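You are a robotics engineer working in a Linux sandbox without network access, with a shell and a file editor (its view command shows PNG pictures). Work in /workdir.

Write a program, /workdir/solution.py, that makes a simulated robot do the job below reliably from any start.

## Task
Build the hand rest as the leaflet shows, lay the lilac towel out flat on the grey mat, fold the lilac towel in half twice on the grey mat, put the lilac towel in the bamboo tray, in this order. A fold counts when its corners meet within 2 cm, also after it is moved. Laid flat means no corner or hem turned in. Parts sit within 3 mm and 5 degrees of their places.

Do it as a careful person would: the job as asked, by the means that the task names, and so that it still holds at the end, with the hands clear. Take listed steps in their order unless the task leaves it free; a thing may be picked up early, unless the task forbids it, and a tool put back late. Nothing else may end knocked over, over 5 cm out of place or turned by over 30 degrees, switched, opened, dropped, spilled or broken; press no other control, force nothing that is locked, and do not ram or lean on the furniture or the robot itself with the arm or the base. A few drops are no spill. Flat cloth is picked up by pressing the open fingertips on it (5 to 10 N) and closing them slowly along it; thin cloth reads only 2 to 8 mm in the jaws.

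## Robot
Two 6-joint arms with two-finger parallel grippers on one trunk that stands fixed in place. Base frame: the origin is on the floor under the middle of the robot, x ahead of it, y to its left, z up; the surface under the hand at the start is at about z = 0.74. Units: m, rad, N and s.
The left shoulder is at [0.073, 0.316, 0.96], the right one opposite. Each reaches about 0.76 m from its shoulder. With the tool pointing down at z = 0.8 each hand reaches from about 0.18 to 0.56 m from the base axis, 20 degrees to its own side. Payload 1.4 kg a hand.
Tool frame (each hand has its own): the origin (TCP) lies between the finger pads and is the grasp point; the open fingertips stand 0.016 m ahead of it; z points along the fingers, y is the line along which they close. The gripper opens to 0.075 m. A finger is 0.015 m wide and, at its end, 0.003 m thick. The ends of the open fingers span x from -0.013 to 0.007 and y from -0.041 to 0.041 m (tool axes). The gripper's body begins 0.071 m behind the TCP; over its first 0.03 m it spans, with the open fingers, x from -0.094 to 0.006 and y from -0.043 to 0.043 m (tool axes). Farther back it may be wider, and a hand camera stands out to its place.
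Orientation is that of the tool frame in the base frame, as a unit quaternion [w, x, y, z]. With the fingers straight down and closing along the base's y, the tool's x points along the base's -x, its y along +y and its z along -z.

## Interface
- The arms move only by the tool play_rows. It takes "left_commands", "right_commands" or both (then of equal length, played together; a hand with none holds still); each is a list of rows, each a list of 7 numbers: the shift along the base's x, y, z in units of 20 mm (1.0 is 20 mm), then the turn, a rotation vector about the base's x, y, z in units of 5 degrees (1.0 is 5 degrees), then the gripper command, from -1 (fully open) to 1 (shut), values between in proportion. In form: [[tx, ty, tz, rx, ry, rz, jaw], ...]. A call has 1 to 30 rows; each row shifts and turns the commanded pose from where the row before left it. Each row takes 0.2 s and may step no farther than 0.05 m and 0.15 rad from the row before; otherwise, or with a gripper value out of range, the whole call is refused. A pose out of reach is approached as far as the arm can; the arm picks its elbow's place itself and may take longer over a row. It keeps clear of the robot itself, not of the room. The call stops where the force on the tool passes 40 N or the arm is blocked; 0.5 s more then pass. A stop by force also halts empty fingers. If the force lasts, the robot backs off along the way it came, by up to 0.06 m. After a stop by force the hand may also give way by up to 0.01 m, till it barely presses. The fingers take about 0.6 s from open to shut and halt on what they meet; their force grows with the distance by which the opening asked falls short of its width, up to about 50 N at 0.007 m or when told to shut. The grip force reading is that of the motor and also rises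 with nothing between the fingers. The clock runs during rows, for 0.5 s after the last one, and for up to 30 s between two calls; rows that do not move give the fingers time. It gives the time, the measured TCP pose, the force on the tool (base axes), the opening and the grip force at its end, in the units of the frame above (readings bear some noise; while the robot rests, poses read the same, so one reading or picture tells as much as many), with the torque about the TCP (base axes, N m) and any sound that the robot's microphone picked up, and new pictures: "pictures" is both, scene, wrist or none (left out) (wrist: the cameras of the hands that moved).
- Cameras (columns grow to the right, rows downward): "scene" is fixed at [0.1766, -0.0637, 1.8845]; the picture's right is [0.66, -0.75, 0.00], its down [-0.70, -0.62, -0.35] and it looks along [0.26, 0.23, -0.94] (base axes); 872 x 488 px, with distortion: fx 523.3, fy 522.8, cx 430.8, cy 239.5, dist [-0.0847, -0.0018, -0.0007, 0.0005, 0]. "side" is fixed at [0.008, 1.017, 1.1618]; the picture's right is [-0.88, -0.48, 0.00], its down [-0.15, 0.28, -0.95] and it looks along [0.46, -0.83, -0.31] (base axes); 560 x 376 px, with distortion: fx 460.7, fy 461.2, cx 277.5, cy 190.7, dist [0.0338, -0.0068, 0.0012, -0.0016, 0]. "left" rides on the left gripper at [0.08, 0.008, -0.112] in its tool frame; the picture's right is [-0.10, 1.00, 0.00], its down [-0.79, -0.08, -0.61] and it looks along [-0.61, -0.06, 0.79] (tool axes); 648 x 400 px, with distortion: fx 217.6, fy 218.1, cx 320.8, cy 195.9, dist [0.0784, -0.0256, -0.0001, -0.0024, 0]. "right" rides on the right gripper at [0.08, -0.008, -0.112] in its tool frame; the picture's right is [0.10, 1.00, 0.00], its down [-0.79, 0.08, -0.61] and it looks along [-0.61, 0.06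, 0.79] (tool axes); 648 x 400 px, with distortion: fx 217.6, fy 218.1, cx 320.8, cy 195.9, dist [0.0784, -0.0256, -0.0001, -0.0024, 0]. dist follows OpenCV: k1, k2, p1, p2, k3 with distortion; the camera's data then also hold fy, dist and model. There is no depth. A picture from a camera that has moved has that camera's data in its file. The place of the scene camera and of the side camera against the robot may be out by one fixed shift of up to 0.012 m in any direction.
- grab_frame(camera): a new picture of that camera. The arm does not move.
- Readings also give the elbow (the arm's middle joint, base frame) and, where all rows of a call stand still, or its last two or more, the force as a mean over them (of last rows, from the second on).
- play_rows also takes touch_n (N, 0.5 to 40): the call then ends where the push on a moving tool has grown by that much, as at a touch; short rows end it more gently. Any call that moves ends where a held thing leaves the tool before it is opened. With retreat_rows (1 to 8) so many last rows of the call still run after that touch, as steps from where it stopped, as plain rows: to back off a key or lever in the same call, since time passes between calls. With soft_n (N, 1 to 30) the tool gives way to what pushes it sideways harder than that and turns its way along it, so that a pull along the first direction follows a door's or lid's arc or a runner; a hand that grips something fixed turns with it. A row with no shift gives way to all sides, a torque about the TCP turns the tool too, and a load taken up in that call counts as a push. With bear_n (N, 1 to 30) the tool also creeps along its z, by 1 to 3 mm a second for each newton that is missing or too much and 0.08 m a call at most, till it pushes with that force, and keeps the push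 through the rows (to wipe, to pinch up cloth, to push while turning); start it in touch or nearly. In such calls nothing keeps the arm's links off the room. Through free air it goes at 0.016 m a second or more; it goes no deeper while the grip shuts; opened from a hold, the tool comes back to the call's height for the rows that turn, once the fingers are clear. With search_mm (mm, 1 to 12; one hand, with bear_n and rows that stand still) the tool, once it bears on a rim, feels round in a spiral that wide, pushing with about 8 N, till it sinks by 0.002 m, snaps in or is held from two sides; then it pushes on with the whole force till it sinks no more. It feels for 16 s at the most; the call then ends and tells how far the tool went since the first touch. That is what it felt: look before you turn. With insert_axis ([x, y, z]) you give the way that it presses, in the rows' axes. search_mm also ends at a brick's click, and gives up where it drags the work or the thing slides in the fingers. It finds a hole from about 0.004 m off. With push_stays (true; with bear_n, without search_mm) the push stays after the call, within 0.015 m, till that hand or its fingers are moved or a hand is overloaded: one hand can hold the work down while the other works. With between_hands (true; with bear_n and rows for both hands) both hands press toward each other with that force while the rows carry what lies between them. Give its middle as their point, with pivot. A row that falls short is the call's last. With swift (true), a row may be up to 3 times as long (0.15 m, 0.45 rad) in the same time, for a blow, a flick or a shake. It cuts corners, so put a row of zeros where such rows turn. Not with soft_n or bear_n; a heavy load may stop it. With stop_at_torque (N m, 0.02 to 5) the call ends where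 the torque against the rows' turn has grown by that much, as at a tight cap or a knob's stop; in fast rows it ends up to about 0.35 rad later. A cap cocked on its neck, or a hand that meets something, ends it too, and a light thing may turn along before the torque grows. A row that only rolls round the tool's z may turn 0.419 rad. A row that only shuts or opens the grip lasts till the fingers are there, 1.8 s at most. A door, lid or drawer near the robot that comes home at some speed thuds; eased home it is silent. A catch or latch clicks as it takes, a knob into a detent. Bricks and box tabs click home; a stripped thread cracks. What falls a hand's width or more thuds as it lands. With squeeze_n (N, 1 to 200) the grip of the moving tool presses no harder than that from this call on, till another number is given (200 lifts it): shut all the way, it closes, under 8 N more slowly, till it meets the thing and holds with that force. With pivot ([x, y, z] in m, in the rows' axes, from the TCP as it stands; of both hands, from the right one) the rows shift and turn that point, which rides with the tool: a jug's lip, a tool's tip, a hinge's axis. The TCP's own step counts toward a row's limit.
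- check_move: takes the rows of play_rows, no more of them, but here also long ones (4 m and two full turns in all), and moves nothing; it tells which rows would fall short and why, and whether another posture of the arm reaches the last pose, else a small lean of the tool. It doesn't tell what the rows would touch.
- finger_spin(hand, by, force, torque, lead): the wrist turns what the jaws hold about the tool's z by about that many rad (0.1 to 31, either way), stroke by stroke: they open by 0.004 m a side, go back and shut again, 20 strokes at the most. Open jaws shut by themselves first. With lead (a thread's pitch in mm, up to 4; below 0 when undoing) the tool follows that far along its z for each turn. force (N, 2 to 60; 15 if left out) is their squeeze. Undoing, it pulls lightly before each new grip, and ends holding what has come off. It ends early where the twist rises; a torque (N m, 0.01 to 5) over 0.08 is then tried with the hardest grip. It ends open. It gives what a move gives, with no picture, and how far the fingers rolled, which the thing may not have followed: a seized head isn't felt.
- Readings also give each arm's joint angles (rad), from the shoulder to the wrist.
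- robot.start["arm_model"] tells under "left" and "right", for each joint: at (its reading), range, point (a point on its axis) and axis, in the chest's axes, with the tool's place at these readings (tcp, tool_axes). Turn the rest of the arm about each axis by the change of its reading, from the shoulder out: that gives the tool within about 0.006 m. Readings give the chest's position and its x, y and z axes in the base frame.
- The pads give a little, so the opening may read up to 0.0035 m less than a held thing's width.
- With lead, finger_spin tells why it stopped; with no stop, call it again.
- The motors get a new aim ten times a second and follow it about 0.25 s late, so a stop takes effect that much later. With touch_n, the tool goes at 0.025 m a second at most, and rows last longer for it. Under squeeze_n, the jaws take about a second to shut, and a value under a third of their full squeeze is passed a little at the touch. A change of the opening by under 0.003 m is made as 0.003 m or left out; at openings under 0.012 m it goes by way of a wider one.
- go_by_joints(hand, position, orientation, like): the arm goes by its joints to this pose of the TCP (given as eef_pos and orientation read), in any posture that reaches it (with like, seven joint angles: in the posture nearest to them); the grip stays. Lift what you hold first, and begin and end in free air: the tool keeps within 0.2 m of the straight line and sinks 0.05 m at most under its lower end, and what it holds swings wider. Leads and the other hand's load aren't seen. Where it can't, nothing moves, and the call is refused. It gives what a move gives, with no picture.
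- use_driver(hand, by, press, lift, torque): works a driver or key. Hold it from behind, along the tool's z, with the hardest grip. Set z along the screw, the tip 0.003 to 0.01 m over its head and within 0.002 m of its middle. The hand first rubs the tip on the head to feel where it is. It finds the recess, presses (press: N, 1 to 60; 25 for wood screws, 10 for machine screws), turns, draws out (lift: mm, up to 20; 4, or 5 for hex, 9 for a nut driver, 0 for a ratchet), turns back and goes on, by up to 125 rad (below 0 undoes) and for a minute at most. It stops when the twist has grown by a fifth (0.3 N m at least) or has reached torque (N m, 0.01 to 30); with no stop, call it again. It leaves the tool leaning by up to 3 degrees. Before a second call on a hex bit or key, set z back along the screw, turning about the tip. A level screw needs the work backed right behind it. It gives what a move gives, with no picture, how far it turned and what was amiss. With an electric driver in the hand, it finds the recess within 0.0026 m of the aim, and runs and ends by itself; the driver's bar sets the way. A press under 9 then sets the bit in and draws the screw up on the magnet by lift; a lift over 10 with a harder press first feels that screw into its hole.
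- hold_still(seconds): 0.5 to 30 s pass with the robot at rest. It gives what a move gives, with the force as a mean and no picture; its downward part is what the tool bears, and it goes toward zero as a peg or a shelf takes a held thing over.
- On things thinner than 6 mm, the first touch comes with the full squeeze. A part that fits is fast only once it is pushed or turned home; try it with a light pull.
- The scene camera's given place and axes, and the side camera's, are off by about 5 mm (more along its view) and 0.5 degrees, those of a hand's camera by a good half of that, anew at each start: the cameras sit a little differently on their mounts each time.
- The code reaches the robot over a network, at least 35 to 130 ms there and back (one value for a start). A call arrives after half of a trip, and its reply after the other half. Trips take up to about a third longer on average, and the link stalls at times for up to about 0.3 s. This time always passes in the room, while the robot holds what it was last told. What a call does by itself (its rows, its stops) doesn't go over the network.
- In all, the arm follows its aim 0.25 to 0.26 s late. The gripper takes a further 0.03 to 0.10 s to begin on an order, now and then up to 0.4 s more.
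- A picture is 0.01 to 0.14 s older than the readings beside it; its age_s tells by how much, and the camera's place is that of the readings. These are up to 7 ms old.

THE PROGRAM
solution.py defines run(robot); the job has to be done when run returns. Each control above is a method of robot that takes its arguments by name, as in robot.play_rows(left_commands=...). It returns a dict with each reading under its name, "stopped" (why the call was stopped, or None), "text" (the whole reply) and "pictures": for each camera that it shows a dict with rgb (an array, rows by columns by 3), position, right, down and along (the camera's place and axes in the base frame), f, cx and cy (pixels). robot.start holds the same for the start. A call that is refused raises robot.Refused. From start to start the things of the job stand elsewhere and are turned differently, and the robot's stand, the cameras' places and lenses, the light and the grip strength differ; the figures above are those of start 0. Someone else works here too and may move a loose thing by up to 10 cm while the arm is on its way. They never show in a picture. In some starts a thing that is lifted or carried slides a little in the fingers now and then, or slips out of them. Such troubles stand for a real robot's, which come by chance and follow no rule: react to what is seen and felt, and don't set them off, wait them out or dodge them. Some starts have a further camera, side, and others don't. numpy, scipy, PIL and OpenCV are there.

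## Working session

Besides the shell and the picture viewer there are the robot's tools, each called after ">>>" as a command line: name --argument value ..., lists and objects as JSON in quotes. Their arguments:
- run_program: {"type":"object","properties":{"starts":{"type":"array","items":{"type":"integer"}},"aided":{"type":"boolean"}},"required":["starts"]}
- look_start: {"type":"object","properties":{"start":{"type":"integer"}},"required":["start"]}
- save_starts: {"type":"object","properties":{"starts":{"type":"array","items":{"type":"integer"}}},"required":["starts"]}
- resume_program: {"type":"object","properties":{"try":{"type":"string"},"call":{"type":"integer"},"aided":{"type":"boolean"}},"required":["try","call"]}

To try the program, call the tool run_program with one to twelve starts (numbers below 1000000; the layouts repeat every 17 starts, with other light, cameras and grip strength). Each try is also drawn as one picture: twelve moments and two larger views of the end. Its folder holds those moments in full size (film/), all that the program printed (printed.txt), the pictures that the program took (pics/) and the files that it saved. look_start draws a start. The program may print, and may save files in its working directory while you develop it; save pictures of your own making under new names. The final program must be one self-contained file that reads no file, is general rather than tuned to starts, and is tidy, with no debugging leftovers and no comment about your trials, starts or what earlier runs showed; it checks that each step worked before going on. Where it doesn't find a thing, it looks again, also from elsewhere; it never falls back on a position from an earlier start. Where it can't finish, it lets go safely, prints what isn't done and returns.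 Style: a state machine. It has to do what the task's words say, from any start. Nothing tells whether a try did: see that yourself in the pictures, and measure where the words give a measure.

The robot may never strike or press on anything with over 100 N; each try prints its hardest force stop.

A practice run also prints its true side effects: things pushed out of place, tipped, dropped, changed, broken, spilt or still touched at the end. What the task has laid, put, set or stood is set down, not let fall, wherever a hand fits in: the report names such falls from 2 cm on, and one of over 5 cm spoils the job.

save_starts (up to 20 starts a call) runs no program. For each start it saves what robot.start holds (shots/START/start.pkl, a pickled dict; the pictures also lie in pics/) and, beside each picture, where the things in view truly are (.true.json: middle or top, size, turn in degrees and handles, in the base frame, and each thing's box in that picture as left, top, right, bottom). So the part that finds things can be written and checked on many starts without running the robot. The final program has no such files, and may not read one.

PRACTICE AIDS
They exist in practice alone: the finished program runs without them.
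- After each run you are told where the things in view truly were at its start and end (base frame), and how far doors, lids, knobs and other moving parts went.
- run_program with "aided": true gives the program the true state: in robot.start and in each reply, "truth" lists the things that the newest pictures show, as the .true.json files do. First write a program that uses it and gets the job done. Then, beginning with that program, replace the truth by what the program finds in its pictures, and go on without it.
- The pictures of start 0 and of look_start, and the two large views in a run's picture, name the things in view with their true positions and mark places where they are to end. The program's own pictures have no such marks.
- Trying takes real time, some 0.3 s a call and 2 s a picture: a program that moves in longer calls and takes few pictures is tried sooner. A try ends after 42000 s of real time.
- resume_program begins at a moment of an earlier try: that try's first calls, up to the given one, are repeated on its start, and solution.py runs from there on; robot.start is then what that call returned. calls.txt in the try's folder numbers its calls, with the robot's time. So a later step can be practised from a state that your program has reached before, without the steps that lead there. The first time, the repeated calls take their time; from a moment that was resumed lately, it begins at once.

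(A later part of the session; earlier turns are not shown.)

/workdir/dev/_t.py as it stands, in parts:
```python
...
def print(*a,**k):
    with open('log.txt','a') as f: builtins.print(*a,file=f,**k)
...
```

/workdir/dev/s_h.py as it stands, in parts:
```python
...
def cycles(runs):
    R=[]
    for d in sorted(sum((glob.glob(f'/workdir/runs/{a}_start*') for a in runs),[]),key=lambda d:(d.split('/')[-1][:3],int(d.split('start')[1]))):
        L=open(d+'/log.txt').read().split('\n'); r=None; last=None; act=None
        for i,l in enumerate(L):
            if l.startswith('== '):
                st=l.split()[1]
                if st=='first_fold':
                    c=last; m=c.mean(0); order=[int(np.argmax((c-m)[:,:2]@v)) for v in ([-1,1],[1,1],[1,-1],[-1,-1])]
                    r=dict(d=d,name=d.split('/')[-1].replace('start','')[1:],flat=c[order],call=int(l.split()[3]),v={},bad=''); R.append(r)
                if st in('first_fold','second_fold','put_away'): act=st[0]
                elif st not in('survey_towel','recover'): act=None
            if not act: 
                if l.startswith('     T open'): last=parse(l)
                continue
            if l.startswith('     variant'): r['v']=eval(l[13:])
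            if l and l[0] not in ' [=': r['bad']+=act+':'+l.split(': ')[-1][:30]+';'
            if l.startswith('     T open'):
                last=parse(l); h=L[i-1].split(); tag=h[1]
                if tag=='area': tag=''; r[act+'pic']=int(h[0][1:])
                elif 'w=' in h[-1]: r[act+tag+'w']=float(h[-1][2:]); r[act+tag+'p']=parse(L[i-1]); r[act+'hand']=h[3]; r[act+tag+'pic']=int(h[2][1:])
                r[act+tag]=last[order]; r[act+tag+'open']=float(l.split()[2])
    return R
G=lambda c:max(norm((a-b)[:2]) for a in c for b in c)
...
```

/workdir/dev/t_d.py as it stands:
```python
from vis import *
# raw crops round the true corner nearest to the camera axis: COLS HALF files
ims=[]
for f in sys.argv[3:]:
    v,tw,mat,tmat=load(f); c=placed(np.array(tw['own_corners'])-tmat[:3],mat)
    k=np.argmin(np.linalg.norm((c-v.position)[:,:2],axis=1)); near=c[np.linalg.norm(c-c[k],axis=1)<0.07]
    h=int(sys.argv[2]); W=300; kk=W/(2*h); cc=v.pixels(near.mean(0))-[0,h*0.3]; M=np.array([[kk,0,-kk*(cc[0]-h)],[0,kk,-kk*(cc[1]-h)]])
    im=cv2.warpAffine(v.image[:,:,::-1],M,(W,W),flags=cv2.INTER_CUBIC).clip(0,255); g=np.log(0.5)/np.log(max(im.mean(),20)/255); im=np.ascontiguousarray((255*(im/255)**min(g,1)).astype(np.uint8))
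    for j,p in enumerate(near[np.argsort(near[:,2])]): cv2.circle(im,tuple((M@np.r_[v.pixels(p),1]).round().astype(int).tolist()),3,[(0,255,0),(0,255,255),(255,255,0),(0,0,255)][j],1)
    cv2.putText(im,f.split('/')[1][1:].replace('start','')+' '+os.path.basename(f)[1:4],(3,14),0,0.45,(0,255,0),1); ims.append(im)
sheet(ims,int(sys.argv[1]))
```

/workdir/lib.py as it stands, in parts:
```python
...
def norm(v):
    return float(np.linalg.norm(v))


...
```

>>> run_program --starts '[34,35,36,37,38,39,40,41,42,43,44,45]' --aided true

```text
start 34: the program ran to its end; ended at 494 s after 358 calls; force stops 0; side effects: none; picture: runs/079_start34/film.png
truly, at the start (base frame, m): hand rest foot middle [0.501, 0.342, 0.75], turned -159.0 degrees; wrist cushion middle [0.499, 0.481, 0.76], turned -3.0 degrees; gold post middle [0.276, 0.423, 0.772], turned 84.0 degrees; gold post middle [0.305, 0.332, 0.772], turned -16.0 degrees; gold post middle [0.288, 0.472, 0.772], turned -135.0 degrees; lilac towel middle [0.339, -0.218, 0.76], its own corners [[0.403, -0.126, 0.743], [0.368, -0.259, 0.743], [0.385, -0.331, 0.743], [0.221, -0.157, 0.749]], 36% lying open; grey mat top [0.412, 0.1, 0.741], turned -90.0 degrees; tray top [0.577, -0.23, 0.745], turned -90.0 degrees
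truly, at the end (base frame, m): hand rest foot middle [0.37, 0.591, 0.749], turned -175.0 degrees; wrist cushion middle [0.37, 0.591, 0.821], turned 5.0 degrees; gold post middle [0.369, 0.59, 0.779], turned 98.0 degrees; gold post middle [0.3, 0.585, 0.779], turned 25.0 degrees; gold post middle [0.439, 0.597, 0.779], turned 137.0 degrees; lilac towel middle [0.318, 0.076, 0.748], its own corners [[0.245, -0.066, 0.755], [0.252, -0.068, 0.744], [0.251, 0.216, 0.747], [0.236, 0.219, 0.754]], 51% lying open; grey mat top [0.412, 0.1, 0.741], turned -90.0 degrees; tray top [0.577, -0.23, 0.745], turned -90.0 degrees

start 35: the program ran to its end; ended at 1194 s after 775 calls; force stops 0; side effects: none; picture: runs/079_start35/film.png
truly, at the start (base frame, m): hand rest foot middle [0.505, 0.261, 0.75], turned -171.0 degrees; wrist cushion middle [0.525, 0.435, 0.76], turned 7.0 degrees; gold post middle [0.376, 0.37, 0.772], turned -170.0 degrees; gold post middle [0.597, 0.348, 0.772], turned 2.0 degrees; gold post middle [0.32, 0.334, 0.772], turned 140.0 degrees; lilac towel middle [0.421, -0.288, 0.761], its own corners [[0.495, -0.207, 0.743], [0.45, -0.32, 0.742], [0.476, -0.394, 0.754], [0.302, -0.215, 0.749]], 32% lying open; grey mat top [0.512, 0.05, 0.741], turned -90.0 degrees; tray top [0.677, -0.28, 0.745], turned -90.0 degrees
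truly, at the end (base frame, m): hand rest foot middle [0.431, 0.544, 0.749], turned -142.0 degrees; wrist cushion middle [0.432, 0.545, 0.821], turned 39.0 degrees; gold post middle [0.487, 0.588, 0.779], turned -150.0 degrees; gold post middle [0.377, 0.5, 0.779], turned 29.0 degrees; gold post middle [0.432, 0.544, 0.779], turned 164.0 degrees; lilac towel middle [0.682, -0.293, 0.757], its own corners [[0.608, -0.223, 0.753], [0.625, -0.207, 0.749], [0.626, -0.22, 0.766], [0.609, -0.228, 0.748]], 28% lying open; grey mat top [0.512, 0.05, 0.741], turned -90.0 degrees; tray top [0.677, -0.28, 0.745], turned -90.0 degrees

start 36: the program ran to its end; ended at 903 s after 580 calls; force stops 0; side effects: none; picture: runs/079_start36/film.png
truly, at the start (base frame, m): hand rest foot middle [0.381, 0.238, 0.749], turned 84.0 degrees; wrist cushion middle [0.63, 0.198, 0.76], turned 3.0 degrees; gold post middle [0.485, 0.31, 0.772], turned -2.0 degrees; gold post middle [0.636, 0.278, 0.772], turned -178.0 degrees; gold post middle [0.346, 0.414, 0.772], turned -141.0 degrees; lilac towel middle [0.43, -0.365, 0.759], its own corners [[0.523, -0.297, 0.743], [0.468, -0.412, 0.743], [0.462, -0.482, 0.745], [0.324, -0.272, 0.749]], 36% lying open; grey mat top [0.512, -0.05, 0.741], turned -90.0 degrees; tray top [0.677, -0.38, 0.745], turned -90.0 degrees
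truly, at the end (base frame, m): hand rest foot middle [0.419, 0.341, 0.749], turned 65.0 degrees; wrist cushion middle [0.419, 0.341, 0.821], turned 65.0 degrees; gold post middle [0.389, 0.277, 0.779], turned -8.0 degrees; gold post middle [0.449, 0.404, 0.779], turned -161.0 degrees; gold post middle [0.419, 0.34, 0.779], turned -157.0 degrees; lilac towel middle [0.692, -0.386, 0.757], its own corners [[0.641, -0.325, 0.766], [0.622, -0.319, 0.749], [0.613, -0.313, 0.755], [0.629, -0.295, 0.76]], 29% lying open; grey mat top [0.512, -0.05, 0.741], turned -90.0 degrees; tray top [0.677, -0.38, 0.745], turned -90.0 degrees

start 37: the program ran to its end; ended at 604 s after 385 calls; force stops 0; side effects: none; picture: runs/079_start37/film.png
truly, at the start (base frame, m): hand rest foot middle [0.641, 0.435, 0.749], turned 78.0 degrees; wrist cushion middle [0.494, 0.513, 0.76], turned 64.0 degrees; gold post middle [0.383, 0.397, 0.772], turned -6.0 degrees; gold post middle [0.342, 0.414, 0.772], turned 12.0 degrees; gold post middle [0.388, 0.564, 0.772], turned -144.0 degrees; lilac towel middle [0.442, -0.239, 0.759], its own corners [[0.511, -0.144, 0.743], [0.48, -0.274, 0.743], [0.515, -0.323, 0.746], [0.297, -0.2, 0.75]], 35% lying open; grey mat top [0.512, 0.1, 0.741], turned -90.0 degrees; tray top [0.677, -0.23, 0.745], turned -90.0 degrees
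truly, at the end (base frame, m): hand rest foot middle [0.464, 0.459, 0.749], turned 162.0 degrees; wrist cushion middle [0.464, 0.459, 0.821], turned -17.0 degrees; gold post middle [0.53, 0.438, 0.779], turned 87.0 degrees; gold post middle [0.464, 0.46, 0.779], turned 12.0 degrees; gold post middle [0.397, 0.481, 0.779], turned -157.0 degrees; lilac towel middle [0.398, 0.146, 0.756], its own corners [[0.34, 0.205, 0.771], [0.325, 0.23, 0.772], [0.326, 0.21, 0.748], [0.338, 0.216, 0.744]], 28% lying open; grey mat top [0.512, 0.1, 0.741], turned -90.0 degrees; tray top [0.677, -0.23, 0.745], turned -90.0 degrees

start 38: the program ran to its end; ended at 779 s after 509 calls; force stops 0; side effects: none; picture: runs/079_start38/film.png
truly, at the start (base frame, m): hand rest foot middle [0.438, 0.254, 0.749], turned 3.0 degrees; wrist cushion middle [0.497, 0.426, 0.76], turned 62.0 degrees; gold post middle [0.285, 0.263, 0.772], turned -144.0 degrees; gold post middle [0.32, 0.411, 0.772], turned -6.0 degrees; gold post middle [0.262, 0.48, 0.772], turned 33.0 degrees; lilac towel middle [0.353, -0.375, 0.76], its own corners [[0.427, -0.286, 0.743], [0.387, -0.411, 0.743], [0.424, -0.462, 0.746], [0.212, -0.331, 0.751]], 34% lying open; grey mat top [0.412, 0.0, 0.741], turned -90.0 degrees; tray top [0.577, -0.33, 0.745], turned -90.0 degrees; bamboo tray middle [0.577, -0.33, 0.752], turned -90.0 degrees
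truly, at the end (base frame, m): hand rest foot middle [0.437, 0.516, 0.749], turned 63.0 degrees; wrist cushion middle [0.437, 0.517, 0.821], turned 63.0 degrees; gold post middle [0.405, 0.453, 0.779], turned -111.0 degrees; gold post middle [0.468, 0.578, 0.779], turned 4.0 degrees; gold post middle [0.437, 0.516, 0.779], turned 22.0 degrees; lilac towel middle [0.591, -0.328, 0.757], its own corners [[0.528, -0.241, 0.759], [0.523, -0.264, 0.767], [0.532, -0.256, 0.748], [0.52, -0.248, 0.751]], 27% lying open; grey mat top [0.412, 0.0, 0.741], turned -90.0 degrees; tray top [0.577, -0.33, 0.745], turned -90.0 degrees

start 39: the program ran to its end; ended at 963 s after 598 calls; force stops 0; side effects: none; picture: runs/079_start39/film.png
truly, at the start (base frame, m): hand rest foot middle [0.508, 0.223, 0.75], turned -34.0 degrees; wrist cushion middle [0.545, 0.417, 0.76], turned 38.0 degrees; gold post middle [0.297, 0.236, 0.772], turned -71.0 degrees; gold post middle [0.324, 0.344, 0.772], turned -22.0 degrees; gold post middle [0.38, 0.306, 0.772], turned 90.0 degrees; lilac towel middle [0.369, -0.29, 0.759], its own corners [[0.456, -0.215, 0.743], [0.41, -0.335, 0.743], [0.414, -0.399, 0.747], [0.248, -0.214, 0.748]], 35% lying open; grey mat top [0.462, 0.0, 0.741], turned -90.0 degrees; tray top [0.627, -0.33, 0.745], turned -90.0 degrees
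truly, at the end (base frame, m): hand rest foot middle [0.405, 0.47, 0.749], turned 26.0 degrees; wrist cushion middle [0.405, 0.47, 0.821], turned 26.0 degrees; gold post middle [0.342, 0.439, 0.779], turned -29.0 degrees; gold post middle [0.468, 0.501, 0.779], turned 11.0 degrees; gold post middle [0.405, 0.47, 0.779], turned 114.0 degrees; lilac towel middle [0.636, -0.335, 0.757], its own corners [[0.571, -0.267, 0.767], [0.573, -0.255, 0.759], [0.569, -0.259, 0.755], [0.565, -0.266, 0.748]], 27% lying open; grey mat top [0.462, 0.0, 0.741], turned -90.0 degrees; tray top [0.627, -0.33, 0.745], turned -90.0 degrees

start 40: the program ran to its end; ended at 937 s after 609 calls; force stops 0; side effects: none; picture: runs/079_start40/film.png
truly, at the start (base frame, m): hand rest foot middle [0.553, 0.252, 0.75], turned 123.0 degrees; wrist cushion middle [0.565, 0.485, 0.76], turned 18.0 degrees; gold post middle [0.395, 0.343, 0.772], turned 165.0 degrees; gold post middle [0.336, 0.367, 0.772], turned -79.0 degrees; gold post middle [0.376, 0.445, 0.772], turned 54.0 degrees; lilac towel middle [0.381, -0.246, 0.76], its own corners [[0.458, -0.172, 0.744], [0.412, -0.275, 0.742], [0.43, -0.348, 0.749], [0.272, -0.162, 0.749]], 32% lying open; grey mat top [0.462, 0.05, 0.741], turned -90.0 degrees; tray top [0.627, -0.28, 0.745], turned -90.0 degrees
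truly, at the end (base frame, m): hand rest foot middle [0.376, 0.564, 0.749], turned -147.0 degrees; wrist cushion middle [0.377, 0.565, 0.821], turned 33.0 degrees; gold post middle [0.317, 0.526, 0.779], turned -161.0 degrees; gold post middle [0.377, 0.564, 0.779], turned -56.0 degrees; gold post middle [0.435, 0.603, 0.779], turned 67.0 degrees; lilac towel middle [0.36, 0.023, 0.749], its own corners [[0.29, 0.164, 0.747], [0.296, 0.165, 0.764], [0.281, -0.116, 0.753], [0.288, -0.12, 0.748]], 50% lying open; grey mat top [0.462, 0.05, 0.741], turned -90.0 degrees; tray top [0.627, -0.28, 0.745], turned -90.0 degrees

start 41: the program ran to its end; ended at 930 s after 588 calls; force stops 0; side effects: none; picture: runs/079_start41/film.png
truly, at the start (base frame, m): hand rest foot middle [0.443, 0.247, 0.749], turned -165.0 degrees; wrist cushion middle [0.509, 0.427, 0.76], turned 13.0 degrees; gold post middle [0.282, 0.334, 0.772], turned 173.0 degrees; gold post middle [0.312, 0.422, 0.772], turned 31.0 degrees; gold post middle [0.301, 0.253, 0.772], turned -93.0 degrees; lilac towel middle [0.416, -0.357, 0.761], its own corners [[0.507, -0.294, 0.743], [0.453, -0.402, 0.743], [0.451, -0.466, 0.748], [0.314, -0.263, 0.75]], 32% lying open; grey mat top [0.462, 0.0, 0.741], turned -90.0 degrees; tray top [0.627, -0.33, 0.745], turned -90.0 degrees
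truly, at the end (base frame, m): hand rest foot middle [0.461, 0.311, 0.749], turned 179.0 degrees; wrist cushion middle [0.461, 0.311, 0.821], turned -1.0 degrees; gold post middle [0.461, 0.311, 0.779], turned 165.0 degrees; gold post middle [0.39, 0.312, 0.779], turned 12.0 degrees; gold post middle [0.531, 0.31, 0.779], turned -100.0 degrees; lilac towel middle [0.63, -0.335, 0.757], its own corners [[0.557, -0.264, 0.756], [0.558, -0.265, 0.75], [0.566, -0.274, 0.768], [0.566, -0.254, 0.755]], 27% lying open; grey mat top [0.462, 0.0, 0.741], turned -90.0 degrees; tray top [0.627, -0.33, 0.745], turned -90.0 degrees

start 42: the program ran to its end; ended at 999 s after 637 calls; force stops 0; side effects: none; picture: runs/079_start42/film.png
truly, at the start (base frame, m): hand rest foot middle [0.546, 0.151, 0.75], turned -97.0 degrees; wrist cushion middle [0.565, 0.325, 0.76], turned 173.0 degrees; gold post middle [0.353, 0.402, 0.772], turned -68.0 degrees; gold post middle [0.61, 0.404, 0.772], turned 33.0 degrees; gold post middle [0.43, 0.191, 0.772], turned 13.0 degrees; lilac towel middle [0.386, -0.367, 0.76], its own corners [[0.453, -0.279, 0.743], [0.421, -0.407, 0.743], [0.447, -0.472, 0.743], [0.269, -0.305, 0.749]], 33% lying open; grey mat top [0.462, -0.05, 0.741], turned -90.0 degrees; tray top [0.627, -0.38, 0.745], turned -90.0 degrees
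truly, at the end (base frame, m): hand rest foot middle [0.462, 0.478, 0.749], turned -22.0 degrees; wrist cushion middle [0.463, 0.478, 0.821], turned 158.0 degrees; gold post middle [0.527, 0.452, 0.779], turned 3.0 degrees; gold post middle [0.398, 0.505, 0.779], turned 54.0 degrees; gold post middle [0.462, 0.478, 0.779], turned 55.0 degrees; lilac towel middle [0.64, -0.39, 0.757], its own corners [[0.569, -0.318, 0.754], [0.583, -0.305, 0.748], [0.583, -0.32, 0.765], [0.572, -0.318, 0.748]], 28% lying open; grey mat top [0.462, -0.05, 0.741], turned -90.0 degrees; tray top [0.627, -0.38, 0.745], turned -90.0 degrees

start 43: the program ran to its end; ended at 978 s after 628 calls; force stops 0; side effects: none; picture: runs/079_start43/film.png
truly, at the start (base frame, m): hand rest foot middle [0.358, 0.209, 0.75], turned -142.0 degrees; wrist cushion middle [0.518, 0.466, 0.76], turned -54.0 degrees; gold post middle [0.486, 0.254, 0.772], turned 67.0 degrees; gold post middle [0.331, 0.426, 0.772], turned -113.0 degrees; gold post middle [0.549, 0.217, 0.772], turned 18.0 degrees; lilac towel middle [0.331, -0.374, 0.76], its own corners [[0.396, -0.282, 0.743], [0.375, -0.415, 0.742], [0.401, -0.467, 0.744], [0.184, -0.339, 0.748]], 37% lying open; grey mat top [0.412, 0.0, 0.741], turned -90.0 degrees; tray top [0.577, -0.33, 0.745], turned -90.0 degrees; bamboo tray middle [0.577, -0.33, 0.752], turned -90.0 degrees
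truly, at the end (base frame, m): hand rest foot middle [0.349, 0.339, 0.749], turned 173.0 degrees; wrist cushion middle [0.349, 0.339, 0.821], turned -8.0 degrees; gold post middle [0.279, 0.348, 0.779], turned 84.0 degrees; gold post middle [0.419, 0.33, 0.779], turned -132.0 degrees; gold post middle [0.349, 0.339, 0.779], turned -74.0 degrees; lilac towel middle [0.572, -0.337, 0.757], its own corners [[0.498, -0.274, 0.748], [0.498, -0.277, 0.766], [0.498, -0.263, 0.76], [0.5, -0.271, 0.753]], 27% lying open; grey mat top [0.412, 0.0, 0.741], turned -90.0 degrees; tray top [0.577, -0.33, 0.745], turned -90.0 degrees

start 44: the program ran to its end; ended at 1532 s after 899 calls; force stops 1, the hardest at 43 N; side effects: none; picture: runs/079_start44/film.png
truly, at the start (base frame, m): hand rest foot middle [0.406, 0.179, 0.75], turned -71.0 degrees; wrist cushion middle [0.452, 0.402, 0.76], turned 105.0 degrees; gold post middle [0.28, 0.196, 0.772], turned -83.0 degrees; gold post middle [0.315, 0.314, 0.772], turned 177.0 degrees; gold post middle [0.269, 0.285, 0.772], turned -50.0 degrees; lilac towel middle [0.335, -0.423, 0.76], its own corners [[0.387, -0.315, 0.743], [0.398, -0.442, 0.743], [0.424, -0.491, 0.746], [0.201, -0.398, 0.749]], 32% lying open; grey mat top [0.412, -0.05, 0.741], turned -90.0 degrees; tray top [0.577, -0.38, 0.745], turned -90.0 degrees; bamboo tray middle [0.577, -0.38, 0.752], turned -90.0 degrees
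truly, at the end (base frame, m): hand rest foot middle [0.475, 0.24, 0.749], turned 3.0 degrees; wrist cushion middle [0.475, 0.24, 0.821], turned -177.0 degrees; gold post middle [0.474, 0.24, 0.779], turned -71.0 degrees; gold post middle [0.545, 0.244, 0.779], turned 168.0 degrees; gold post middle [0.404, 0.236, 0.779], turned -56.0 degrees; lilac towel middle [0.321, -0.023, 0.749], its own corners [[0.253, -0.164, 0.744], [0.246, -0.178, 0.75], [0.247, 0.113, 0.763], [0.251, 0.117, 0.744]], 49% lying open; grey mat top [0.412, -0.05, 0.741], turned -90.0 degrees; tray top [0.577, -0.38, 0.745], turned -90.0 degrees

start 45: the program ran to its end; ended at 1022 s after 655 calls; force stops 0; side effects: none; picture: runs/079_start45/film.png
truly, at the start (base frame, m): hand rest foot middle [0.565, 0.281, 0.749], turned -134.0 degrees; wrist cushion middle [0.539, 0.493, 0.76], turned -172.0 degrees; gold post middle [0.302, 0.44, 0.772], turned 109.0 degrees; gold post middle [0.278, 0.315, 0.772], turned -21.0 degrees; gold post middle [0.349, 0.235, 0.772], turned 127.0 degrees; lilac towel middle [0.4, -0.357, 0.761], its own corners [[0.476, -0.276, 0.743], [0.438, -0.402, 0.743], [0.459, -0.46, 0.752], [0.271, -0.292, 0.747]], 33% lying open; grey mat top [0.462, 0.0, 0.741], turned -90.0 degrees; tray top [0.627, -0.33, 0.745], turned -90.0 degrees; bamboo tray middle [0.627, -0.33, 0.752], turned -90.0 degrees
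truly, at the end (base frame, m): hand rest foot middle [0.468, 0.379, 0.749], turned -164.0 degrees; wrist cushion middle [0.47, 0.379, 0.821], turned -164.0 degrees; gold post middle [0.536, 0.399, 0.779], turned 92.0 degrees; gold post middle [0.402, 0.359, 0.779], turned -15.0 degrees; gold post middle [0.469, 0.379, 0.779], turned 150.0 degrees; lilac towel middle [0.618, -0.335, 0.757], its own corners [[0.548, -0.257, 0.757], [0.541, -0.278, 0.764], [0.561, -0.262, 0.748], [0.546, -0.258, 0.75]], 27% lying open; grey mat top [0.462, 0.0, 0.741], turned -90.0 degrees; tray top [0.627, -0.33, 0.745], turned -90.0 degrees
```

```bash
cd /workdir; K=lead,legs,h1 python3 dev/s_h.py 079 | cut -c1-190
```

```text
79_35 0 0.0 0.085 0.0 L 11   8 R -9   5 |r 4.2  11  11, 11  24, 21  15 G26 |6.4  10  11, 11  24, 16  15 G26 
79_36 0 0.0 0.085 0.04 L-23   0 R-34   6 |r 4.2 -23   1,-20  17, 11   1 G35 |6.5 -21   3,-20  15,  4  -9 G34 
79_37 0 0.0 0.085 0.04 L -7   1 R-24   1 |l 3.9 -12  -6,-14  12,  6  -8 G28 p:the folded towel's closed corn;p:the folded towel's closed corn;p:the folded towel's closed corn;p:the folded to
79_39 0 0.0 0.085 0.0 L  1   1 R -3   9 |r 4.6   1   4,  3   8,  8   0 G 9 |5.5   4   7,  8  11,  6  -1 G14 
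79_41 0 0.0 0.085 0.04 L -3   3 R -1   7 |r 3.9  -3   4,  2  16,  7   2 G16 |4.5  -1   1,  8  11,  8  -9 G20 
79_42 0 0.0 0.085 0.04 L-15   7 R -7  14 |r 3.9 -15   8, -8   9, -5  12 G17 |6.8   0   6,  9   3,  9  -1 G11 s:both layers of the doubled tow;s:both layers of the doubled tow;
79_43 0 0.0 0.085 0.04 L  4   8 R -5  11 |r 3.8   4   9,  2  17, 10   0 G19 |4.6   4   5,  0   6, 11 -12 G21 
79_44 0 0.0 0.085 0.02 L  1   3 R  9  -1 |r 4.5   0   2, 10  24,  0   7 G26 |6.4   1   2, 13  23,  1   4 G26 
79_45 0 0.0 0.085 0.02 L -7   1 R -7   4 |r 4.1  -6   3, -3  18,  2   0 G19 |3.7  -3   6,  3  14,  1  -6 G20 
79_34 0 0.0 0.115 0.04 L-15   3 R -7   2 s:both layers of the doubled tow;s:both layers of the doubled tow;s:both layers of the doubled tow;s:both layers of the doubled tow;s:both layers of 
79_36 0 0.0 0.115 0.02 L -8   1 R  0   3 |r 4.2  -8   2,  4  19,  4   6 G21 |3.8  -3   2,  8  22,  4   7 G23 
79_38 0 0.0 0.115 0.04 L-14   5 R -7   4 |r 4.2 -16   5,-10  19, -5   0 G21 |3.9 -12   8, -4  15, -9  -8 G24 
79_39 0 0.0 0.115 0.04 L 12  -3 R -3   4 |r 4.3   7   6,  4  20,  8   5 G20 |4.1   7   3, 10  10,  7  -9 G19 
79_40 0 0.0 0.115 0.02 L  6   1 R -7   4 f:fold the towel again, put the ;
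79_41 0 0.0 0.115 0.02 L  2   5 R-27   9 |r 3.9   0  -2,  1  20, 24   2 G29 |5.7   1  -3,  8  13, 27  -6 G28 
79_42 0 0.0 0.115 0.02 L -4   4 R -6   6 |r 4.2  -5   5,  3  19,  7   1 G19 |4.3  -1   4, 13  11, 10  -8 G19 
79_44 0 0.0 0.115 0.0 L  1   6 R  2  10 |r 3.9   0   7,  4  14, 13   5 G15 |5.0   0   3,  3   9,  2  -8 G17 
79_35 3 0.0 0.085 0.02 L -2   6 R -8   9 |r 4.2  -2   7,  8  26, 14  14 G27 |3.8   3   6, 17  22, 23  11 G28 p:the folded towel's closed corn;p:the folded towel's closed corn;
79_36 3 0.0 0.085 0.0 L-11   6 R-17  11 |r 4.2 -10   3,  0  18, 19   5 G29 |4.6  -9   6,  7  24, 19  -6 G32 p:the folded towel's closed corn;
79_38 3 0.0 0.085 0.0 L-14   0 R -2   7 |r 4.2 -15   1,-14   4, -5  -7 G15 |4.5 -12   6, -8   8, -9  -9 G17 
79_40 3 0.0 0.085 0.04 L-12  -5 R-19  -9 s:both layers of the doubled tow;s:both layers of the doubled tow;s:both layers of the doubled tow;s:both layers of the doubled tow;s:both layers of 
79_42 3 0.0 0.085 0.0 L -8  -1 R  5  15 |r 4.2  -5  -2,  9   9, 11  -1 G18 |6.5  -3   0, 11  13, 11  -2 G19 
79_43 3 0.0 0.085 0.0 L 17   7 R  6   6 |r 4.3  22  11, 16  20,  6  15 G26 |4.9  28  12, 26  17, 13  11 G31 p:the folded towel's closed corn;
79_44 3 0.0 0.085 0.04 L  3  11 R-10   4 s:both layers of the doubled tow;s:both layers of the doubled tow;s:both layers of the doubled tow;s:both layers of the doubled tow;s:both layers of 
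79_45 3 0.0 0.085 0.04 L -3   6 R -5   3 |r 3.7  -4   5,  7  23, 13   5 G24 |6.1   2   4, 17  13, 17  -5 G21 
79_35 0 1.0 0.085 0.04 L -8   4 R -6  18 |r 4.2 -10   7,  8  22, 12   9 G23 |5.1  -1   5, 15  21, 17   8 G26 
79_38 0 1.0 0.085 0.02 L -2   4 R -2  13 |r 4.2  -3   4,  4  13,  3  -3 G16 |5.3   0   4,  7  11,  1 -11 G23 
79_39 0 1.0 0.085 0.02 L -9   5 R -7   5 |r 4.3  -8   3,  0  19,  4   2 G19 |6.5  -8   3,  3  21,  0  -1 G22 
79_40 0 1.0 0.085 0.0 L 28   5 R  5   2 |r 4.1  29   8, 21  14, 17   1 G30 |3.7  32   6, 24  15, 11   0 G33 f:the towel slipped out of the f;
79_41 0 1.0 0.085 0.0 L -5  -1 R -8   8 |r 3.9  -5  -1, -1  12,  8   3 G14 |4.5   0   8,  4  12,  5  -4 G16 
79_43 0 1.0 0.085 0.02 L  0   7 R  1   7 |r 4.1   0   6, -2  13,  3   4 G13 |3.8   2   3,  0  11,  0  -3 G14 
79_45 0 1.0 0.085 0.0 L-17  -1 R  3  13 |r 4.4 -18  -1,-19   0,-18 -15 G23 |4.4 -15   4,-13   5,-20 -16 G26 
```

```bash
cd /workdir && python3 dev/s_t.py 079 700 | sed 's/@[0-9]*://g'
```

```text
34 t=494.0 k F p p p c 0.36 drag 0.79 hang 0.98 F1 0.51g15 F2 !(both layers of the doubled towel could not b) 0.51g15 F2 ! 0.51g15 F2 ! 0.51g15 F2 ! 0.51g15 F2 ! 0.51g15 F2 ! 0.51g15 F2 ! 0.51g15 !(fold the towel again, put the towel in the t)
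35 t=1194.3 k F p p p c 0.32 drag 0.88 hang 0.87 hang 0.98 F1 0.5g13 F2 0.27g25 TRAY w6.4 0.27g26 CHECK ridge 0.57 hang 0.76 hang 0.99 F1 0.51g12 F2 0.28g27 TRAY w2.6 !(the folded towel's closed corner could not b) 0.28g26 TRAY w2.9 ! 0.28g24 TRAY w3.8 0.28g28 CHECK ridge 0.5 hang 0.78 hang 0.78 hang 0.96 hang 1.0 F1 0.51g18 F2 0.27g23 TRAY w5.1 0.28g26 CHECK
36 t=903.3 k F !(the foot is not in the hand) p p p c 0.36 drag 0.89 hang 0.99 F1 0.51g8 F2 0.28g20 TRAY w3.8 0.27g23 CHECK ridge 0.4 hang 0.97 hang 1.0 F1 0.54g34 F2 0.29g34 TRAY w6.5 0.29g33 CHECK ridge 0.59 hang 0.83 hang 0.99 F1 0.49g20 F2 0.27g29 TRAY w3.4 !(the folded towel's closed corner could not b) 0.27g29 TRAY w4.6 0.29g32 CHECK
37 t=604.3 k C F !(the foot is not in the hand) F p p p c 0.35 drag 0.87 hang 0.99 F1 0.52g24 F2 0.27g28 TRAY w0.0 !(the folded towel's closed corner could not b) 0.27g28 TRAY w2.6 ! 0.27g28 TRAY w2.1 ! 0.27g28 TRAY w2.3 ! 0.27g28 TRAY w3.1 ! 0.27g28 TRAY w0.0 ! 0.28g29 !(put the towel in the tray)
38 t=779.2 k F p p p c 0.34 drag 0.79 hang 1.0 F1 0.5g14 F2 0.26g15 TRAY w4.5 0.26g17 CHECK ridge 0.32 hang 0.98 F1 0.49g13 F2 0.28g16 TRAY w5.3 0.27g22 CHECK ridge 0.51 hang 0.98 F1 0.52g13 F2 0.28g21 TRAY w3.9 0.27g23 CHECK
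39 t=963.4 k F p p p c 0.35 drag 0.8 hang 0.98 F1 0.5g10 F2 0.27g19 TRAY w6.5 0.27g22 CHECK ridge 0.57 hang 0.73 hang 0.74 hang 0.98 F1 0.5g12 F2 0.27g20 TRAY w4.1 0.26g19 CHECK ridge 0.59 hang 0.69 drag 0.53 hang 0.99 F1 0.49g9 F2 0.27g9 TRAY w5.5 0.27g13 CHECK
40 t=932.0 k F p p p c 0.32 drag 0.85 hang 0.99 F1 0.52g21 F2 !(both layers of the doubled towel could not b) 0.53g21 F2 ! 0.53g24 F2 ! 0.53g28 F2 ! 0.53g25 F2 ! 0.52g24 F2 ! 0.53 ridge 0.45 hang 0.93 hang 0.93 hang 0.96 hang 0.98 F1 !(the towel slipped out of the fingers) 0.51g28 F2 0.28g30 TRAY w3.7 0.29g32 CHECK ridge 0.53 hang 0.98 F1 0.5g8 !(fold the towel again, put the towel in the t)
41 t=929.5 k F p p p !(the post is not in the hand) p c 0.32 drag 0.84 hang 0.99 F1 0.5g11 F2 0.27g13 TRAY w4.5 0.27g16 CHECK ridge 0.3 drag 0.48 hang 0.68 hang 0.99 F1 0.51g28 F2 0.27g29 TRAY w5.7 0.27g27 CHECK ridge 0.48 hang 0.71 hang 1.0 F1 0.5g7 F2 0.27g16 TRAY w4.5 0.27g20 CHECK
42 t=998.7 k F p p p c 0.33 drag 0.8 hang 0.98 F1 0.49g8 F2 0.27g19 TRAY w4.3 0.27g19 CHECK ridge 0.55 hang 0.76 hang 0.74 hang 1.0 F1 0.5g16 F2 !(both layers of the doubled towel could not b) 0.51g20 F2 ! 0.5g15 F2 0.26g16 TRAY w6.8 0.27g11 CHECK ridge 0.58 hang 0.77 hang 0.99 hang 0.98 F1 0.49g16 F2 0.27g17 TRAY w6.5 0.28g19 CHECK
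43 t=977.5 k F p p p c 0.37 drag 0.56 hang 0.97 F1 0.49g12 F2 0.26g18 TRAY w4.6 0.27g21 CHECK ridge 0.44 hang 0.55 drag 0.44 hang !(a hand with the towel was stopped on its way) 0.74 hang 0.98 F1 0.51g18 F2 0.27g25 TRAY w3.5 !(the folded towel's closed corner could not b) 0.27g26 TRAY w4.9 0.28g31 CHECK ridge 0.47 hang 0.97 hang 0.99 F1 0.5g7 F2 0.26g13 TRAY w3.8 0.27g14 CHECK
44 t=1532.3 k F !(the foot is not in the hand) p p p c 0.32 drag 0.48 hang 0.95 hang 1.0 F1 0.49g10 F2 0.27g14 TRAY w5.0 0.27g17 CHECK ridge 0.34 drag 0.31 hang !(a hand with the towel was stopped on its way) 0.4 hang ! 0.53 hang 0.51 hang 0.52 drag 0.47 hang 0.8 hang 0.99 hang 0.97 hang 0.97 drag 0.45 hang 0.75 hang 0.98 F1 0.5g9 F2 0.27g25 TRAY w6.4 0.28g26 CHECK ridge 0.55 hang 0.96 F1 0.5g11 F2 !(both layers of the doubled towel could not b) 0.49g13 F2 ! 0.49g5 F2 ! 0.49g11 F2 ! 0.49g13 F2 ! 0.49g15 !(fold the towel again, put the towel in th
45 t=1021.9 k F p p p c 0.33 drag 0.9 hang 0.98 F1 0.5g8 F2 0.27g18 TRAY w3.7 0.27g20 CHECK ridge 0.73 !(a hand did not get over the towel) 0.73 hang 0.96 hang 0.98 F1 0.5g6 F2 0.26g24 TRAY w6.1 0.27g21 CHECK ridge 0.37 hang 0.44 hang 0.86 hang 0.97 hang 1.0 F1 0.49g17 F2 0.27g23 TRAY w4.4 0.27g25 CHECK
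```

```bash
cd /workdir && python3 - <<'E'
import sys; sys.path.insert(0,'dev')
from s_h import *
R=[r for r in cycles(['079']) if 'f' in r and 'ffolded' in r]
fs=[]
for r in R[:8]:
    fs+= [glob.glob(f"{r['d']}/s{r['fpic']-k:03d}_*.pkl")[0] for k in (2,1)]
open('my/fs.txt','w').write(' '.join(fs)); print(fs[:2])
E
python3 dev/t_d.py 4 45 $(cat my/fs.txt | cut -d' ' -f1-12 | sed 's#/workdir/##g')
```

```text
['/workdir/runs/079_start34/s042_first_fold_left.pkl', '/workdir/runs/079_start34/s043_first_fold_right.pkl']
```

View /workdir/my/a.png

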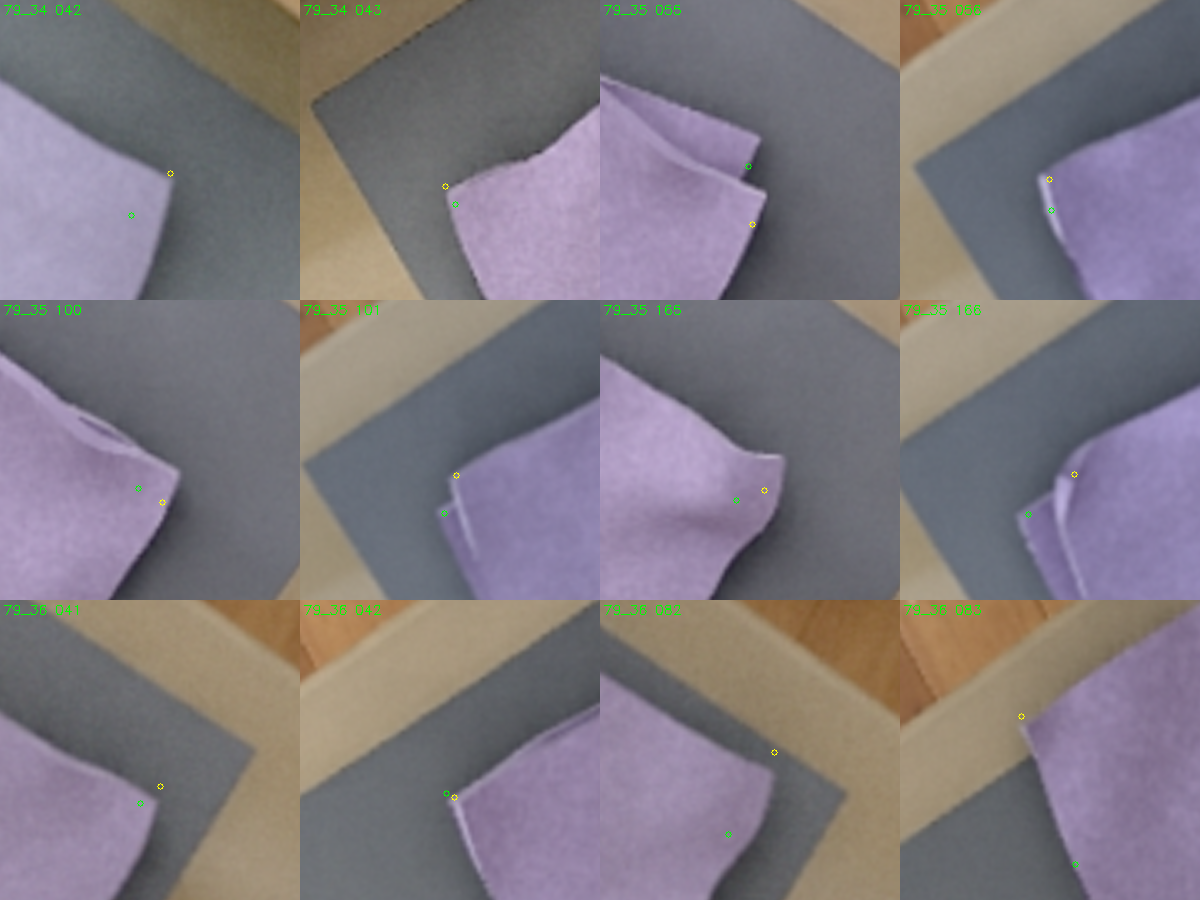

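```bash
cd /workdir && cat > dev/s_s.py <<'E'
from s_h import *
f=lambda v:'%3d%4d%3d'%tuple(v)
for r in sorted((r for r in cycles(sys.argv[1:]) if 'f' in r and 'ffolded' in r),key=lambda r:min((r['f']-r['ffolded'])[1:3,0])):
    P,H,A,F=r['ffoldedp'],r['ffolded'],r['f'],r['flat']; Q=r['fpinchedp']; sp=lambda p:norm(p[0]-p[1])
    if len(Q)<2: Q=P
    print(r['name'],'%d%d%d'%(len(r['v'].get('legs',()))>0,r['v'].get('lead',0),r['v'].get('h1',0)>0.1),'span %.0f %.0f'%(sp(Q),sp(P)),'op',r['ffoldedopen'],'| tip-f',f(H[1]-P[0]),',',f(H[2]-P[1]),'| jump',f(A[1]-H[1]),',',f(A[2]-H[2]),'| B moved',f(A[0]-F[0])[:7],f(A[3]-F[3])[:7],'| T-B %3d %3d'%((A[1]-A[0])[0],(A[2]-A[3])[0]))
E
python3 dev/s_s.py 079
```

```text
79_36 000 span 265 261 op 0.45 | tip-f   0   1 -2 ,   1   2 -3 | jump -34   8 -7 , -45 -17 -5 | B moved   4   0   1  -2 | T-B -23 -34
79_41 001 span 267 267 op 0.48 | tip-f  -1   0  1 ,   0   3  0 | jump  -9  11 -2 , -40 -10-12 | B moved  -1   2  -1   0 | T-B   2 -27
79_37 000 span 268 264 op 0.47 | tip-f   0   0  0 ,   2   4  3 | jump -13   7 -1 , -37 -24-17 | B moved   0   1   1  -2 | T-B  -7 -24
79_40 100 span 256 259 op 0.45 | tip-f   1  -4 10 ,  -3   0  0 | jump -19   5-14 , -33 -30-14 | B moved   1   0   3  -1 | T-B -12 -19
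79_36 100 span 266 266 op 0.48 | tip-f  -1   2 -2 ,   0   0  1 | jump -13  12 -2 , -31  -6-15 | B moved   5   2  -1  -1 | T-B -11 -17
79_35 010 span 265 265 op 0.5 | tip-f  14   6 -2 ,   2   4 -5 | jump -28   8 -2 ,  -9  -3 10 | B moved   1  -1   2   0 | T-B  -8  -6
79_38 100 span 267 267 op 0.48 | tip-f   2   2  3 ,   0   0  1 | jump -26   9 -9 , -10  -8  1 | B moved   0   4  -1   0 | T-B -14  -2
79_45 010 span 267 264 op 0.47 | tip-f  -3   0  2 ,   1  -2  2 | jump -25   8 -8 ,  -8  -4 -5 | B moved   0   0   0   0 | T-B -17   3
79_44 100 span 266 262 op 0.49 | tip-f  -3   2  4 ,   1   5  7 | jump -15  11 -4 , -18 -18 -9 | B moved   0   0  -2  -1 | T-B   3 -10
79_34 001 span 263 260 op 0.5 | tip-f  -2  -2 12 ,   0  -3  1 | jump -17  12-15 ,  -9 -12 -3 | B moved  -1   1   2  -1 | T-B -15  -7
79_38 001 span 264 267 op 0.51 | tip-f   0   2  3 ,  -1   0 -1 | jump -16  10 -3 ,  -9 -11  1 | B moved   1   2   0   0 | T-B -14  -7
79_42 000 span 264 269 op 0.48 | tip-f  -3  -1 -4 ,   0   0  8 | jump -16  13  3 , -15  -5-11 | B moved   3  -4  -1   0 | T-B -15  -7
79_43 100 span 270 265 op 0.51 | tip-f  -3   1  3 ,   0   1  5 | jump -10  12-13 , -16 -10-17 | B moved   0   0   0   0 | T-B  17   6
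79_44 001 span 269 264 op 0.49 | tip-f  -3   0  1 ,   1   2 -3 | jump  -8  13 -1 , -16  -8  1 | B moved  -2   2   1  -1 | T-B   1   2
79_35 000 span 258 264 op 0.49 | tip-f  12   6  3 ,   3   2  1 | jump  -4   7 -6 , -13 -15  1 | B moved  -4   2   3  -1 | T-B  11  -9
79_43 000 span 268 264 op 0.48 | tip-f  -3   2  1 ,   0   2 -1 | jump -13  11 -5 , -11  -8 13 | B moved  -1   0  -2   0 | T-B   4  -5
79_43 010 span 264 258 op 0.48 | tip-f  -2   5  9 ,  -1  -1  3 | jump -10  11-12 , -13  -8  2 | B moved  -1   4  -6   0 | T-B   0   1
79_35 100 span 258 266 op 0.5 | tip-f   9   2  4 ,   2   2  4 | jump  -5  16 -5 , -11  -9 -5 | B moved   3   3   2  -1 | T-B  -2  -8
79_36 001 span 258 266 op 0.49 | tip-f  -3   0  6 ,   1  -2 -1 | jump -10  11 -8 , -11 -10  2 | B moved   4   3   0   0 | T-B  -8   0
79_38 010 span 266 267 op 0.48 | tip-f   1   1 -1 ,   1   0 -2 | jump -10  12 -1 , -11  -3  5 | B moved  -1   1  -1  -1 | T-B  -2  -2
79_40 001 span 266 263 op 0.49 | tip-f   1  -2 -3 ,  -4  -2  1 | jump  -1   6 11 , -11 -12 -4 | B moved   0   0   1  -2 | T-B   6  -7
79_39 010 span 262 262 op 0.49 | tip-f  -4  -1  9 ,  -1  -1  2 | jump -10  12 -9 , -10 -11 -4 | B moved   1   2   2  -2 | T-B  -9  -7
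79_41 010 span 269 261 op 0.49 | tip-f  -1   2  7 ,  -1   3  4 | jump  -9   5-10 , -10 -12 -6 | B moved   0   1   2  -1 | T-B  -5  -8
79_42 100 span 267 259 op 0.49 | tip-f  -3   0  3 ,  -2  -1 -5 | jump -10   8 -5 ,   0  -2 16 | B moved   1   2  -1   0 | T-B  -8   5
79_45 000 span 258 262 op 0.49 | tip-f  -6  -2  8 ,  -3  -3  4 | jump  -7  12-11 , -10 -11 -5 | B moved   1   2   0   0 | T-B  -7  -7
79_42 001 span 263 262 op 0.48 | tip-f  -3   0  7 ,  -2   0  4 | jump  -8  10 -6 ,  -9 -12 -6 | B moved  -1   1   2  -2 | T-B  -4  -6
79_45 100 span 263 260 op 0.49 | tip-f  -6  -2  8 ,  -2  -1  0 | jump  -5  13-10 ,  -9 -15  1 | B moved  -1   1   0  -1 | T-B  -3  -5
79_39 001 span 262 267 op 0.5 | tip-f  -3  -2 -1 ,   0  -1  4 | jump  -6   7 12 ,  -8 -11 -6 | B moved  -6   2  -1  -2 | T-B  12  -3
79_41 000 span 264 266 op 0.49 | tip-f  -2   1  3 ,   0   1 -1 | jump  -8   9 -3 ,  -5 -10  8 | B moved  -1   2   0   0 | T-B  -3  -1
79_44 000 span 270 267 op 0.49 | tip-f  -3   2  3 ,   0   1  1 | jump  -6   8 -1 ,  -3 -14 -1 | B moved  -3   4  -3   0 | T-B   1   9
79_39 000 span 263 264 op 0.48 | tip-f  -4   1  7 ,  -2   0  3 | jump  -4   6 -7 ,  -4  -8 -8 | B moved   1   0   1  -3 | T-B   1  -3
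```

```bash
cd /workdir && python3 - <<'E'
import sys; sys.path.insert(0,'dev')
from s_h import *
R=[r for r in cycles(['079']) if 'p' in r and 'pdown' in r and 'sfolded' in r]
rel=lambda c:(c-c[0])[1:,:2]
F=np.array([np.r_[(r['f'][1]-r['f'][0])[:2],(r['f'][2]-r['f'][3])[:2]] for r in R]); S=np.array([rel(r['s']) for r in R]); P=np.array([rel(r['p']) for r in R]); H=np.array([rel(r['sfolded']) for r in R])
print(len(R),'F',F.mean(0),F.std(0))
for n,A in(('H',H),('S',S),('P',P),('S-H',S-H),('P-S',P-S)): print(n,A.mean(0).ravel().round(1),A.std(0).ravel().round(1))
Gs=lambda A:np.array([G(np.vstack([[0,0],a])) for a in A])
print('centred S',np.sort(Gs(S-S.mean(0)).round()));print('centred P',np.sort(Gs(P-P.mean(0)).round()))
Xm=np.c_[np.ones(len(R)),F-F.mean(0)]
for n,A in(('S',S),('P',P)):
    B=np.linalg.lstsq(Xm,A.reshape(len(R),-1),rcond=None)[0]; res=A.reshape(len(R),-1)-Xm@B; print(n,'coef\n',B.round(2),'\nres',res.std(0,ddof=5).round(1))
print(np.sort(Gs(res.reshape(-1,3,2)).round()))
for r in R: print(r['name'],r['ppinchedw'],(rel(r['ppinched'])-rel(r['s'])).ravel(),(rel(r['prim'])-rel(r['ppinched'])).ravel(),(rel(r['p'])-rel(r['prim'])).ravel())
E
```

```text
27 F [-2.815  3.556 -4.926  7.704] [10.701  3.095  9.137  4.327]
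H [-2.8  3.9  3.6  6.8 10.1 -6.5] [11.1  3.7  9.8  6.9  9.7  7.9]
S [-3.   4.3  1.5 16.2  7.1  3.3] [11.1  3.6  9.3  6.1  8.8  6.4]
P [ 0.2  4.6  6.7 14.1  6.9 -2.9] [10.8  3.1  9.9  5.8 10.   7.6]
S-H [-0.3  0.4 -2.1  9.4 -3.   9.8] [0.7 1.  2.1 7.5 4.1 8.7]
P-S [ 3.2  0.3  5.2 -2.1 -0.3 -6.1] [3.2 3.  4.  4.7 5.1 4.6]
centred S [ 1.  5.  5.  6.  6.  6.  7.  8.  8.  9.  9.  9. 10. 10. 13. 13. 14. 16. 16. 18. 18. 19. 20. 26. 27. 31. 32.]
centred P [ 6.  6.  6.  7.  7.  8.  8.  9.  9. 10. 10. 10. 13. 13. 13. 13. 15. 17. 17. 20. 20. 21. 22. 27. 29. 30. 32.]
S coef
 [[-3.04  4.3   1.48 16.19  7.11  3.26]
 [ 1.    0.11  0.65  0.12  0.63  0.16]
 [ 0.14  0.66  0.41  0.71  0.24  0.92]
 [ 0.04  0.05  0.16 -0.22 -0.66 -0.1 ]
 [ 0.02  0.03  0.17 -0.54  0.33 -0.1 ]] 
res [1.8 2.5 5.5 5.1 5.8 5.7]
P coef
 [[ 0.19  4.63  6.67 14.07  6.85 -2.89]
 [ 0.9   0.03  0.57  0.01  0.59  0.17]
 [ 0.35  0.25  0.59  0.36  0.7   0.68]
 [ 0.11  0.04  0.19 -0.09 -0.61  0.06]
 [ 0.2  -0.03  0.22 -0.44  0.62 -0.12]] 
res [3.7 3.2 7.3 5.9 7.3 7.6]
[ 4.  5.  5.  6.  7.  7.  7.  8.  9.  9. 10. 10. 10. 11. 11. 12. 12. 12. 12. 13. 13. 14. 14. 15. 16. 16. 17.]
79_35 6.4 [ 0  0  0  0 -1 -1] [-2  1 -4  1 -4  3] [ 1 -1  4 -1  0 -2]
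79_35 3.8 [-1  0  1 -3  0 -5] [ 1  0 -2  1 -1  2] [ 5 -1 10 -2 10  0]
79_35 5.1 [ 3 -2  4 -3  4 -1] [1 0 0 1 0 2] [ 5  0  3  1  1 -2]
79_36 3.8 [1 0 0 0 1 0] [ 0 -1 -1  0 -3  0] [4 1 5 3 2 1]
79_36 6.5 [ 0 -1 -1 -1 -1 -4] [ 1  1  2  0  1 -1] [ 1  2 -1 -1 -7 -5]
79_36 4.6 [ 0  0  0  1  0 -6] [ 1  1  4  1  3 -4] [ 0  2  3  4 -3 -1]
79_38 4.5 [ 0  0  1  0  0 -2] [-1  2  0  2 -4  0] [4 3 5 2 0 0]
79_38 5.3 [ 0 -1  1 -1  1 -3] [ 3  0  4 -2  3 -3] [ 0  1 -2  1 -6 -2]
79_38 3.9 [ 0  0  1 -2  2 -3] [ 3  2  6  0 -2  0] [ 1  1 -1 -2 -4 -5]
79_39 6.5 [ 1  0  1  1  0 -1] [-1  0  0  0 -1  0] [ 0  0  2  1 -3 -2]
79_39 4.1 [ 1 -3  1 -3  2 -5] [ 4 -3  7 -3  2 -2] [-5  3 -2 -4 -5 -7]
79_39 5.5 [1 0 2 0 1 0] [ 1  0  2 -1  0 -1] [ 1  3  1  4 -3  0]
79_40 3.7 [1 0 1 1 0 0] [ 1  1  1  0 -2  1] [ 1 -3  1  0 -4 -2]
79_41 4.5 [-1  0  1 -1  1 -3] [ 2  2  2 -1 -1 -2] [ 4  7  2  2 -3 -2]
79_41 5.7 [ 0  0  0 -2  1 -2] [ 1 -2  4 -1  1 -3] [ 0  1  3 -4  1 -3]
79_41 4.5 [ 0  0  2  0  2 -3] [ 2 -1  4 -2  2 -3] [ 0 -2  0 -3 -3 -5]
79_42 4.3 [ 0  0  2 -2  1 -3] [ 0  0  1 -3 -1 -2] [ 4 -1  7 -3  3 -4]
79_42 6.8 [ 0  0  0  0 -1 -2] [ 4 -1  5 -3  8 -6] [11 -1 12 -3  7 -5]
79_42 6.5 [-1  0 -1  0  0  0] [ 1  0  0  0  1 -1] [ 2  2  3  4 -1  0]
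79_43 4.6 [ 0  0 -1 -1  0 -2] [ 1 -1  1 -3  2 -3] [-1 -3 -2 -7 -1 -7]
79_43 4.9 [ 0  0  2 -2  2 -3] [2 0 2 0 2 0] [ 4  1  6 -1  3 -1]
79_43 3.8 [ 1  0  1  0  1 -1] [ 2 -2  2 -1  1 -2] [-1 -1 -1 -1 -5 -4]
79_44 5.0 [ 0  0  0  0 -1 -2] [ 1 -2  3 -3  0 -4] [ -1  -2  -4  -2 -10  -7]
79_44 6.4 [ 1  0  1  0  1 -1] [ 0  0  1 -2  1 -1] [ 0  0  1  1 -1 -1]
79_45 3.7 [ 0 -1  0 -3  0 -3] [ 0  2  3  0 -1  0] [ 3  2  3 -1  0 -3]
79_45 6.1 [ 0  0  0 -2  0 -1] [ 2  1  4 -4  1 -6] [ 4 -2  6 -4  3 -3]
79_45 4.4 [ 1  1  1  1  0 -1] [-1  2  1  3 -3  2] [ 3  2  4  1  1 -2]
```

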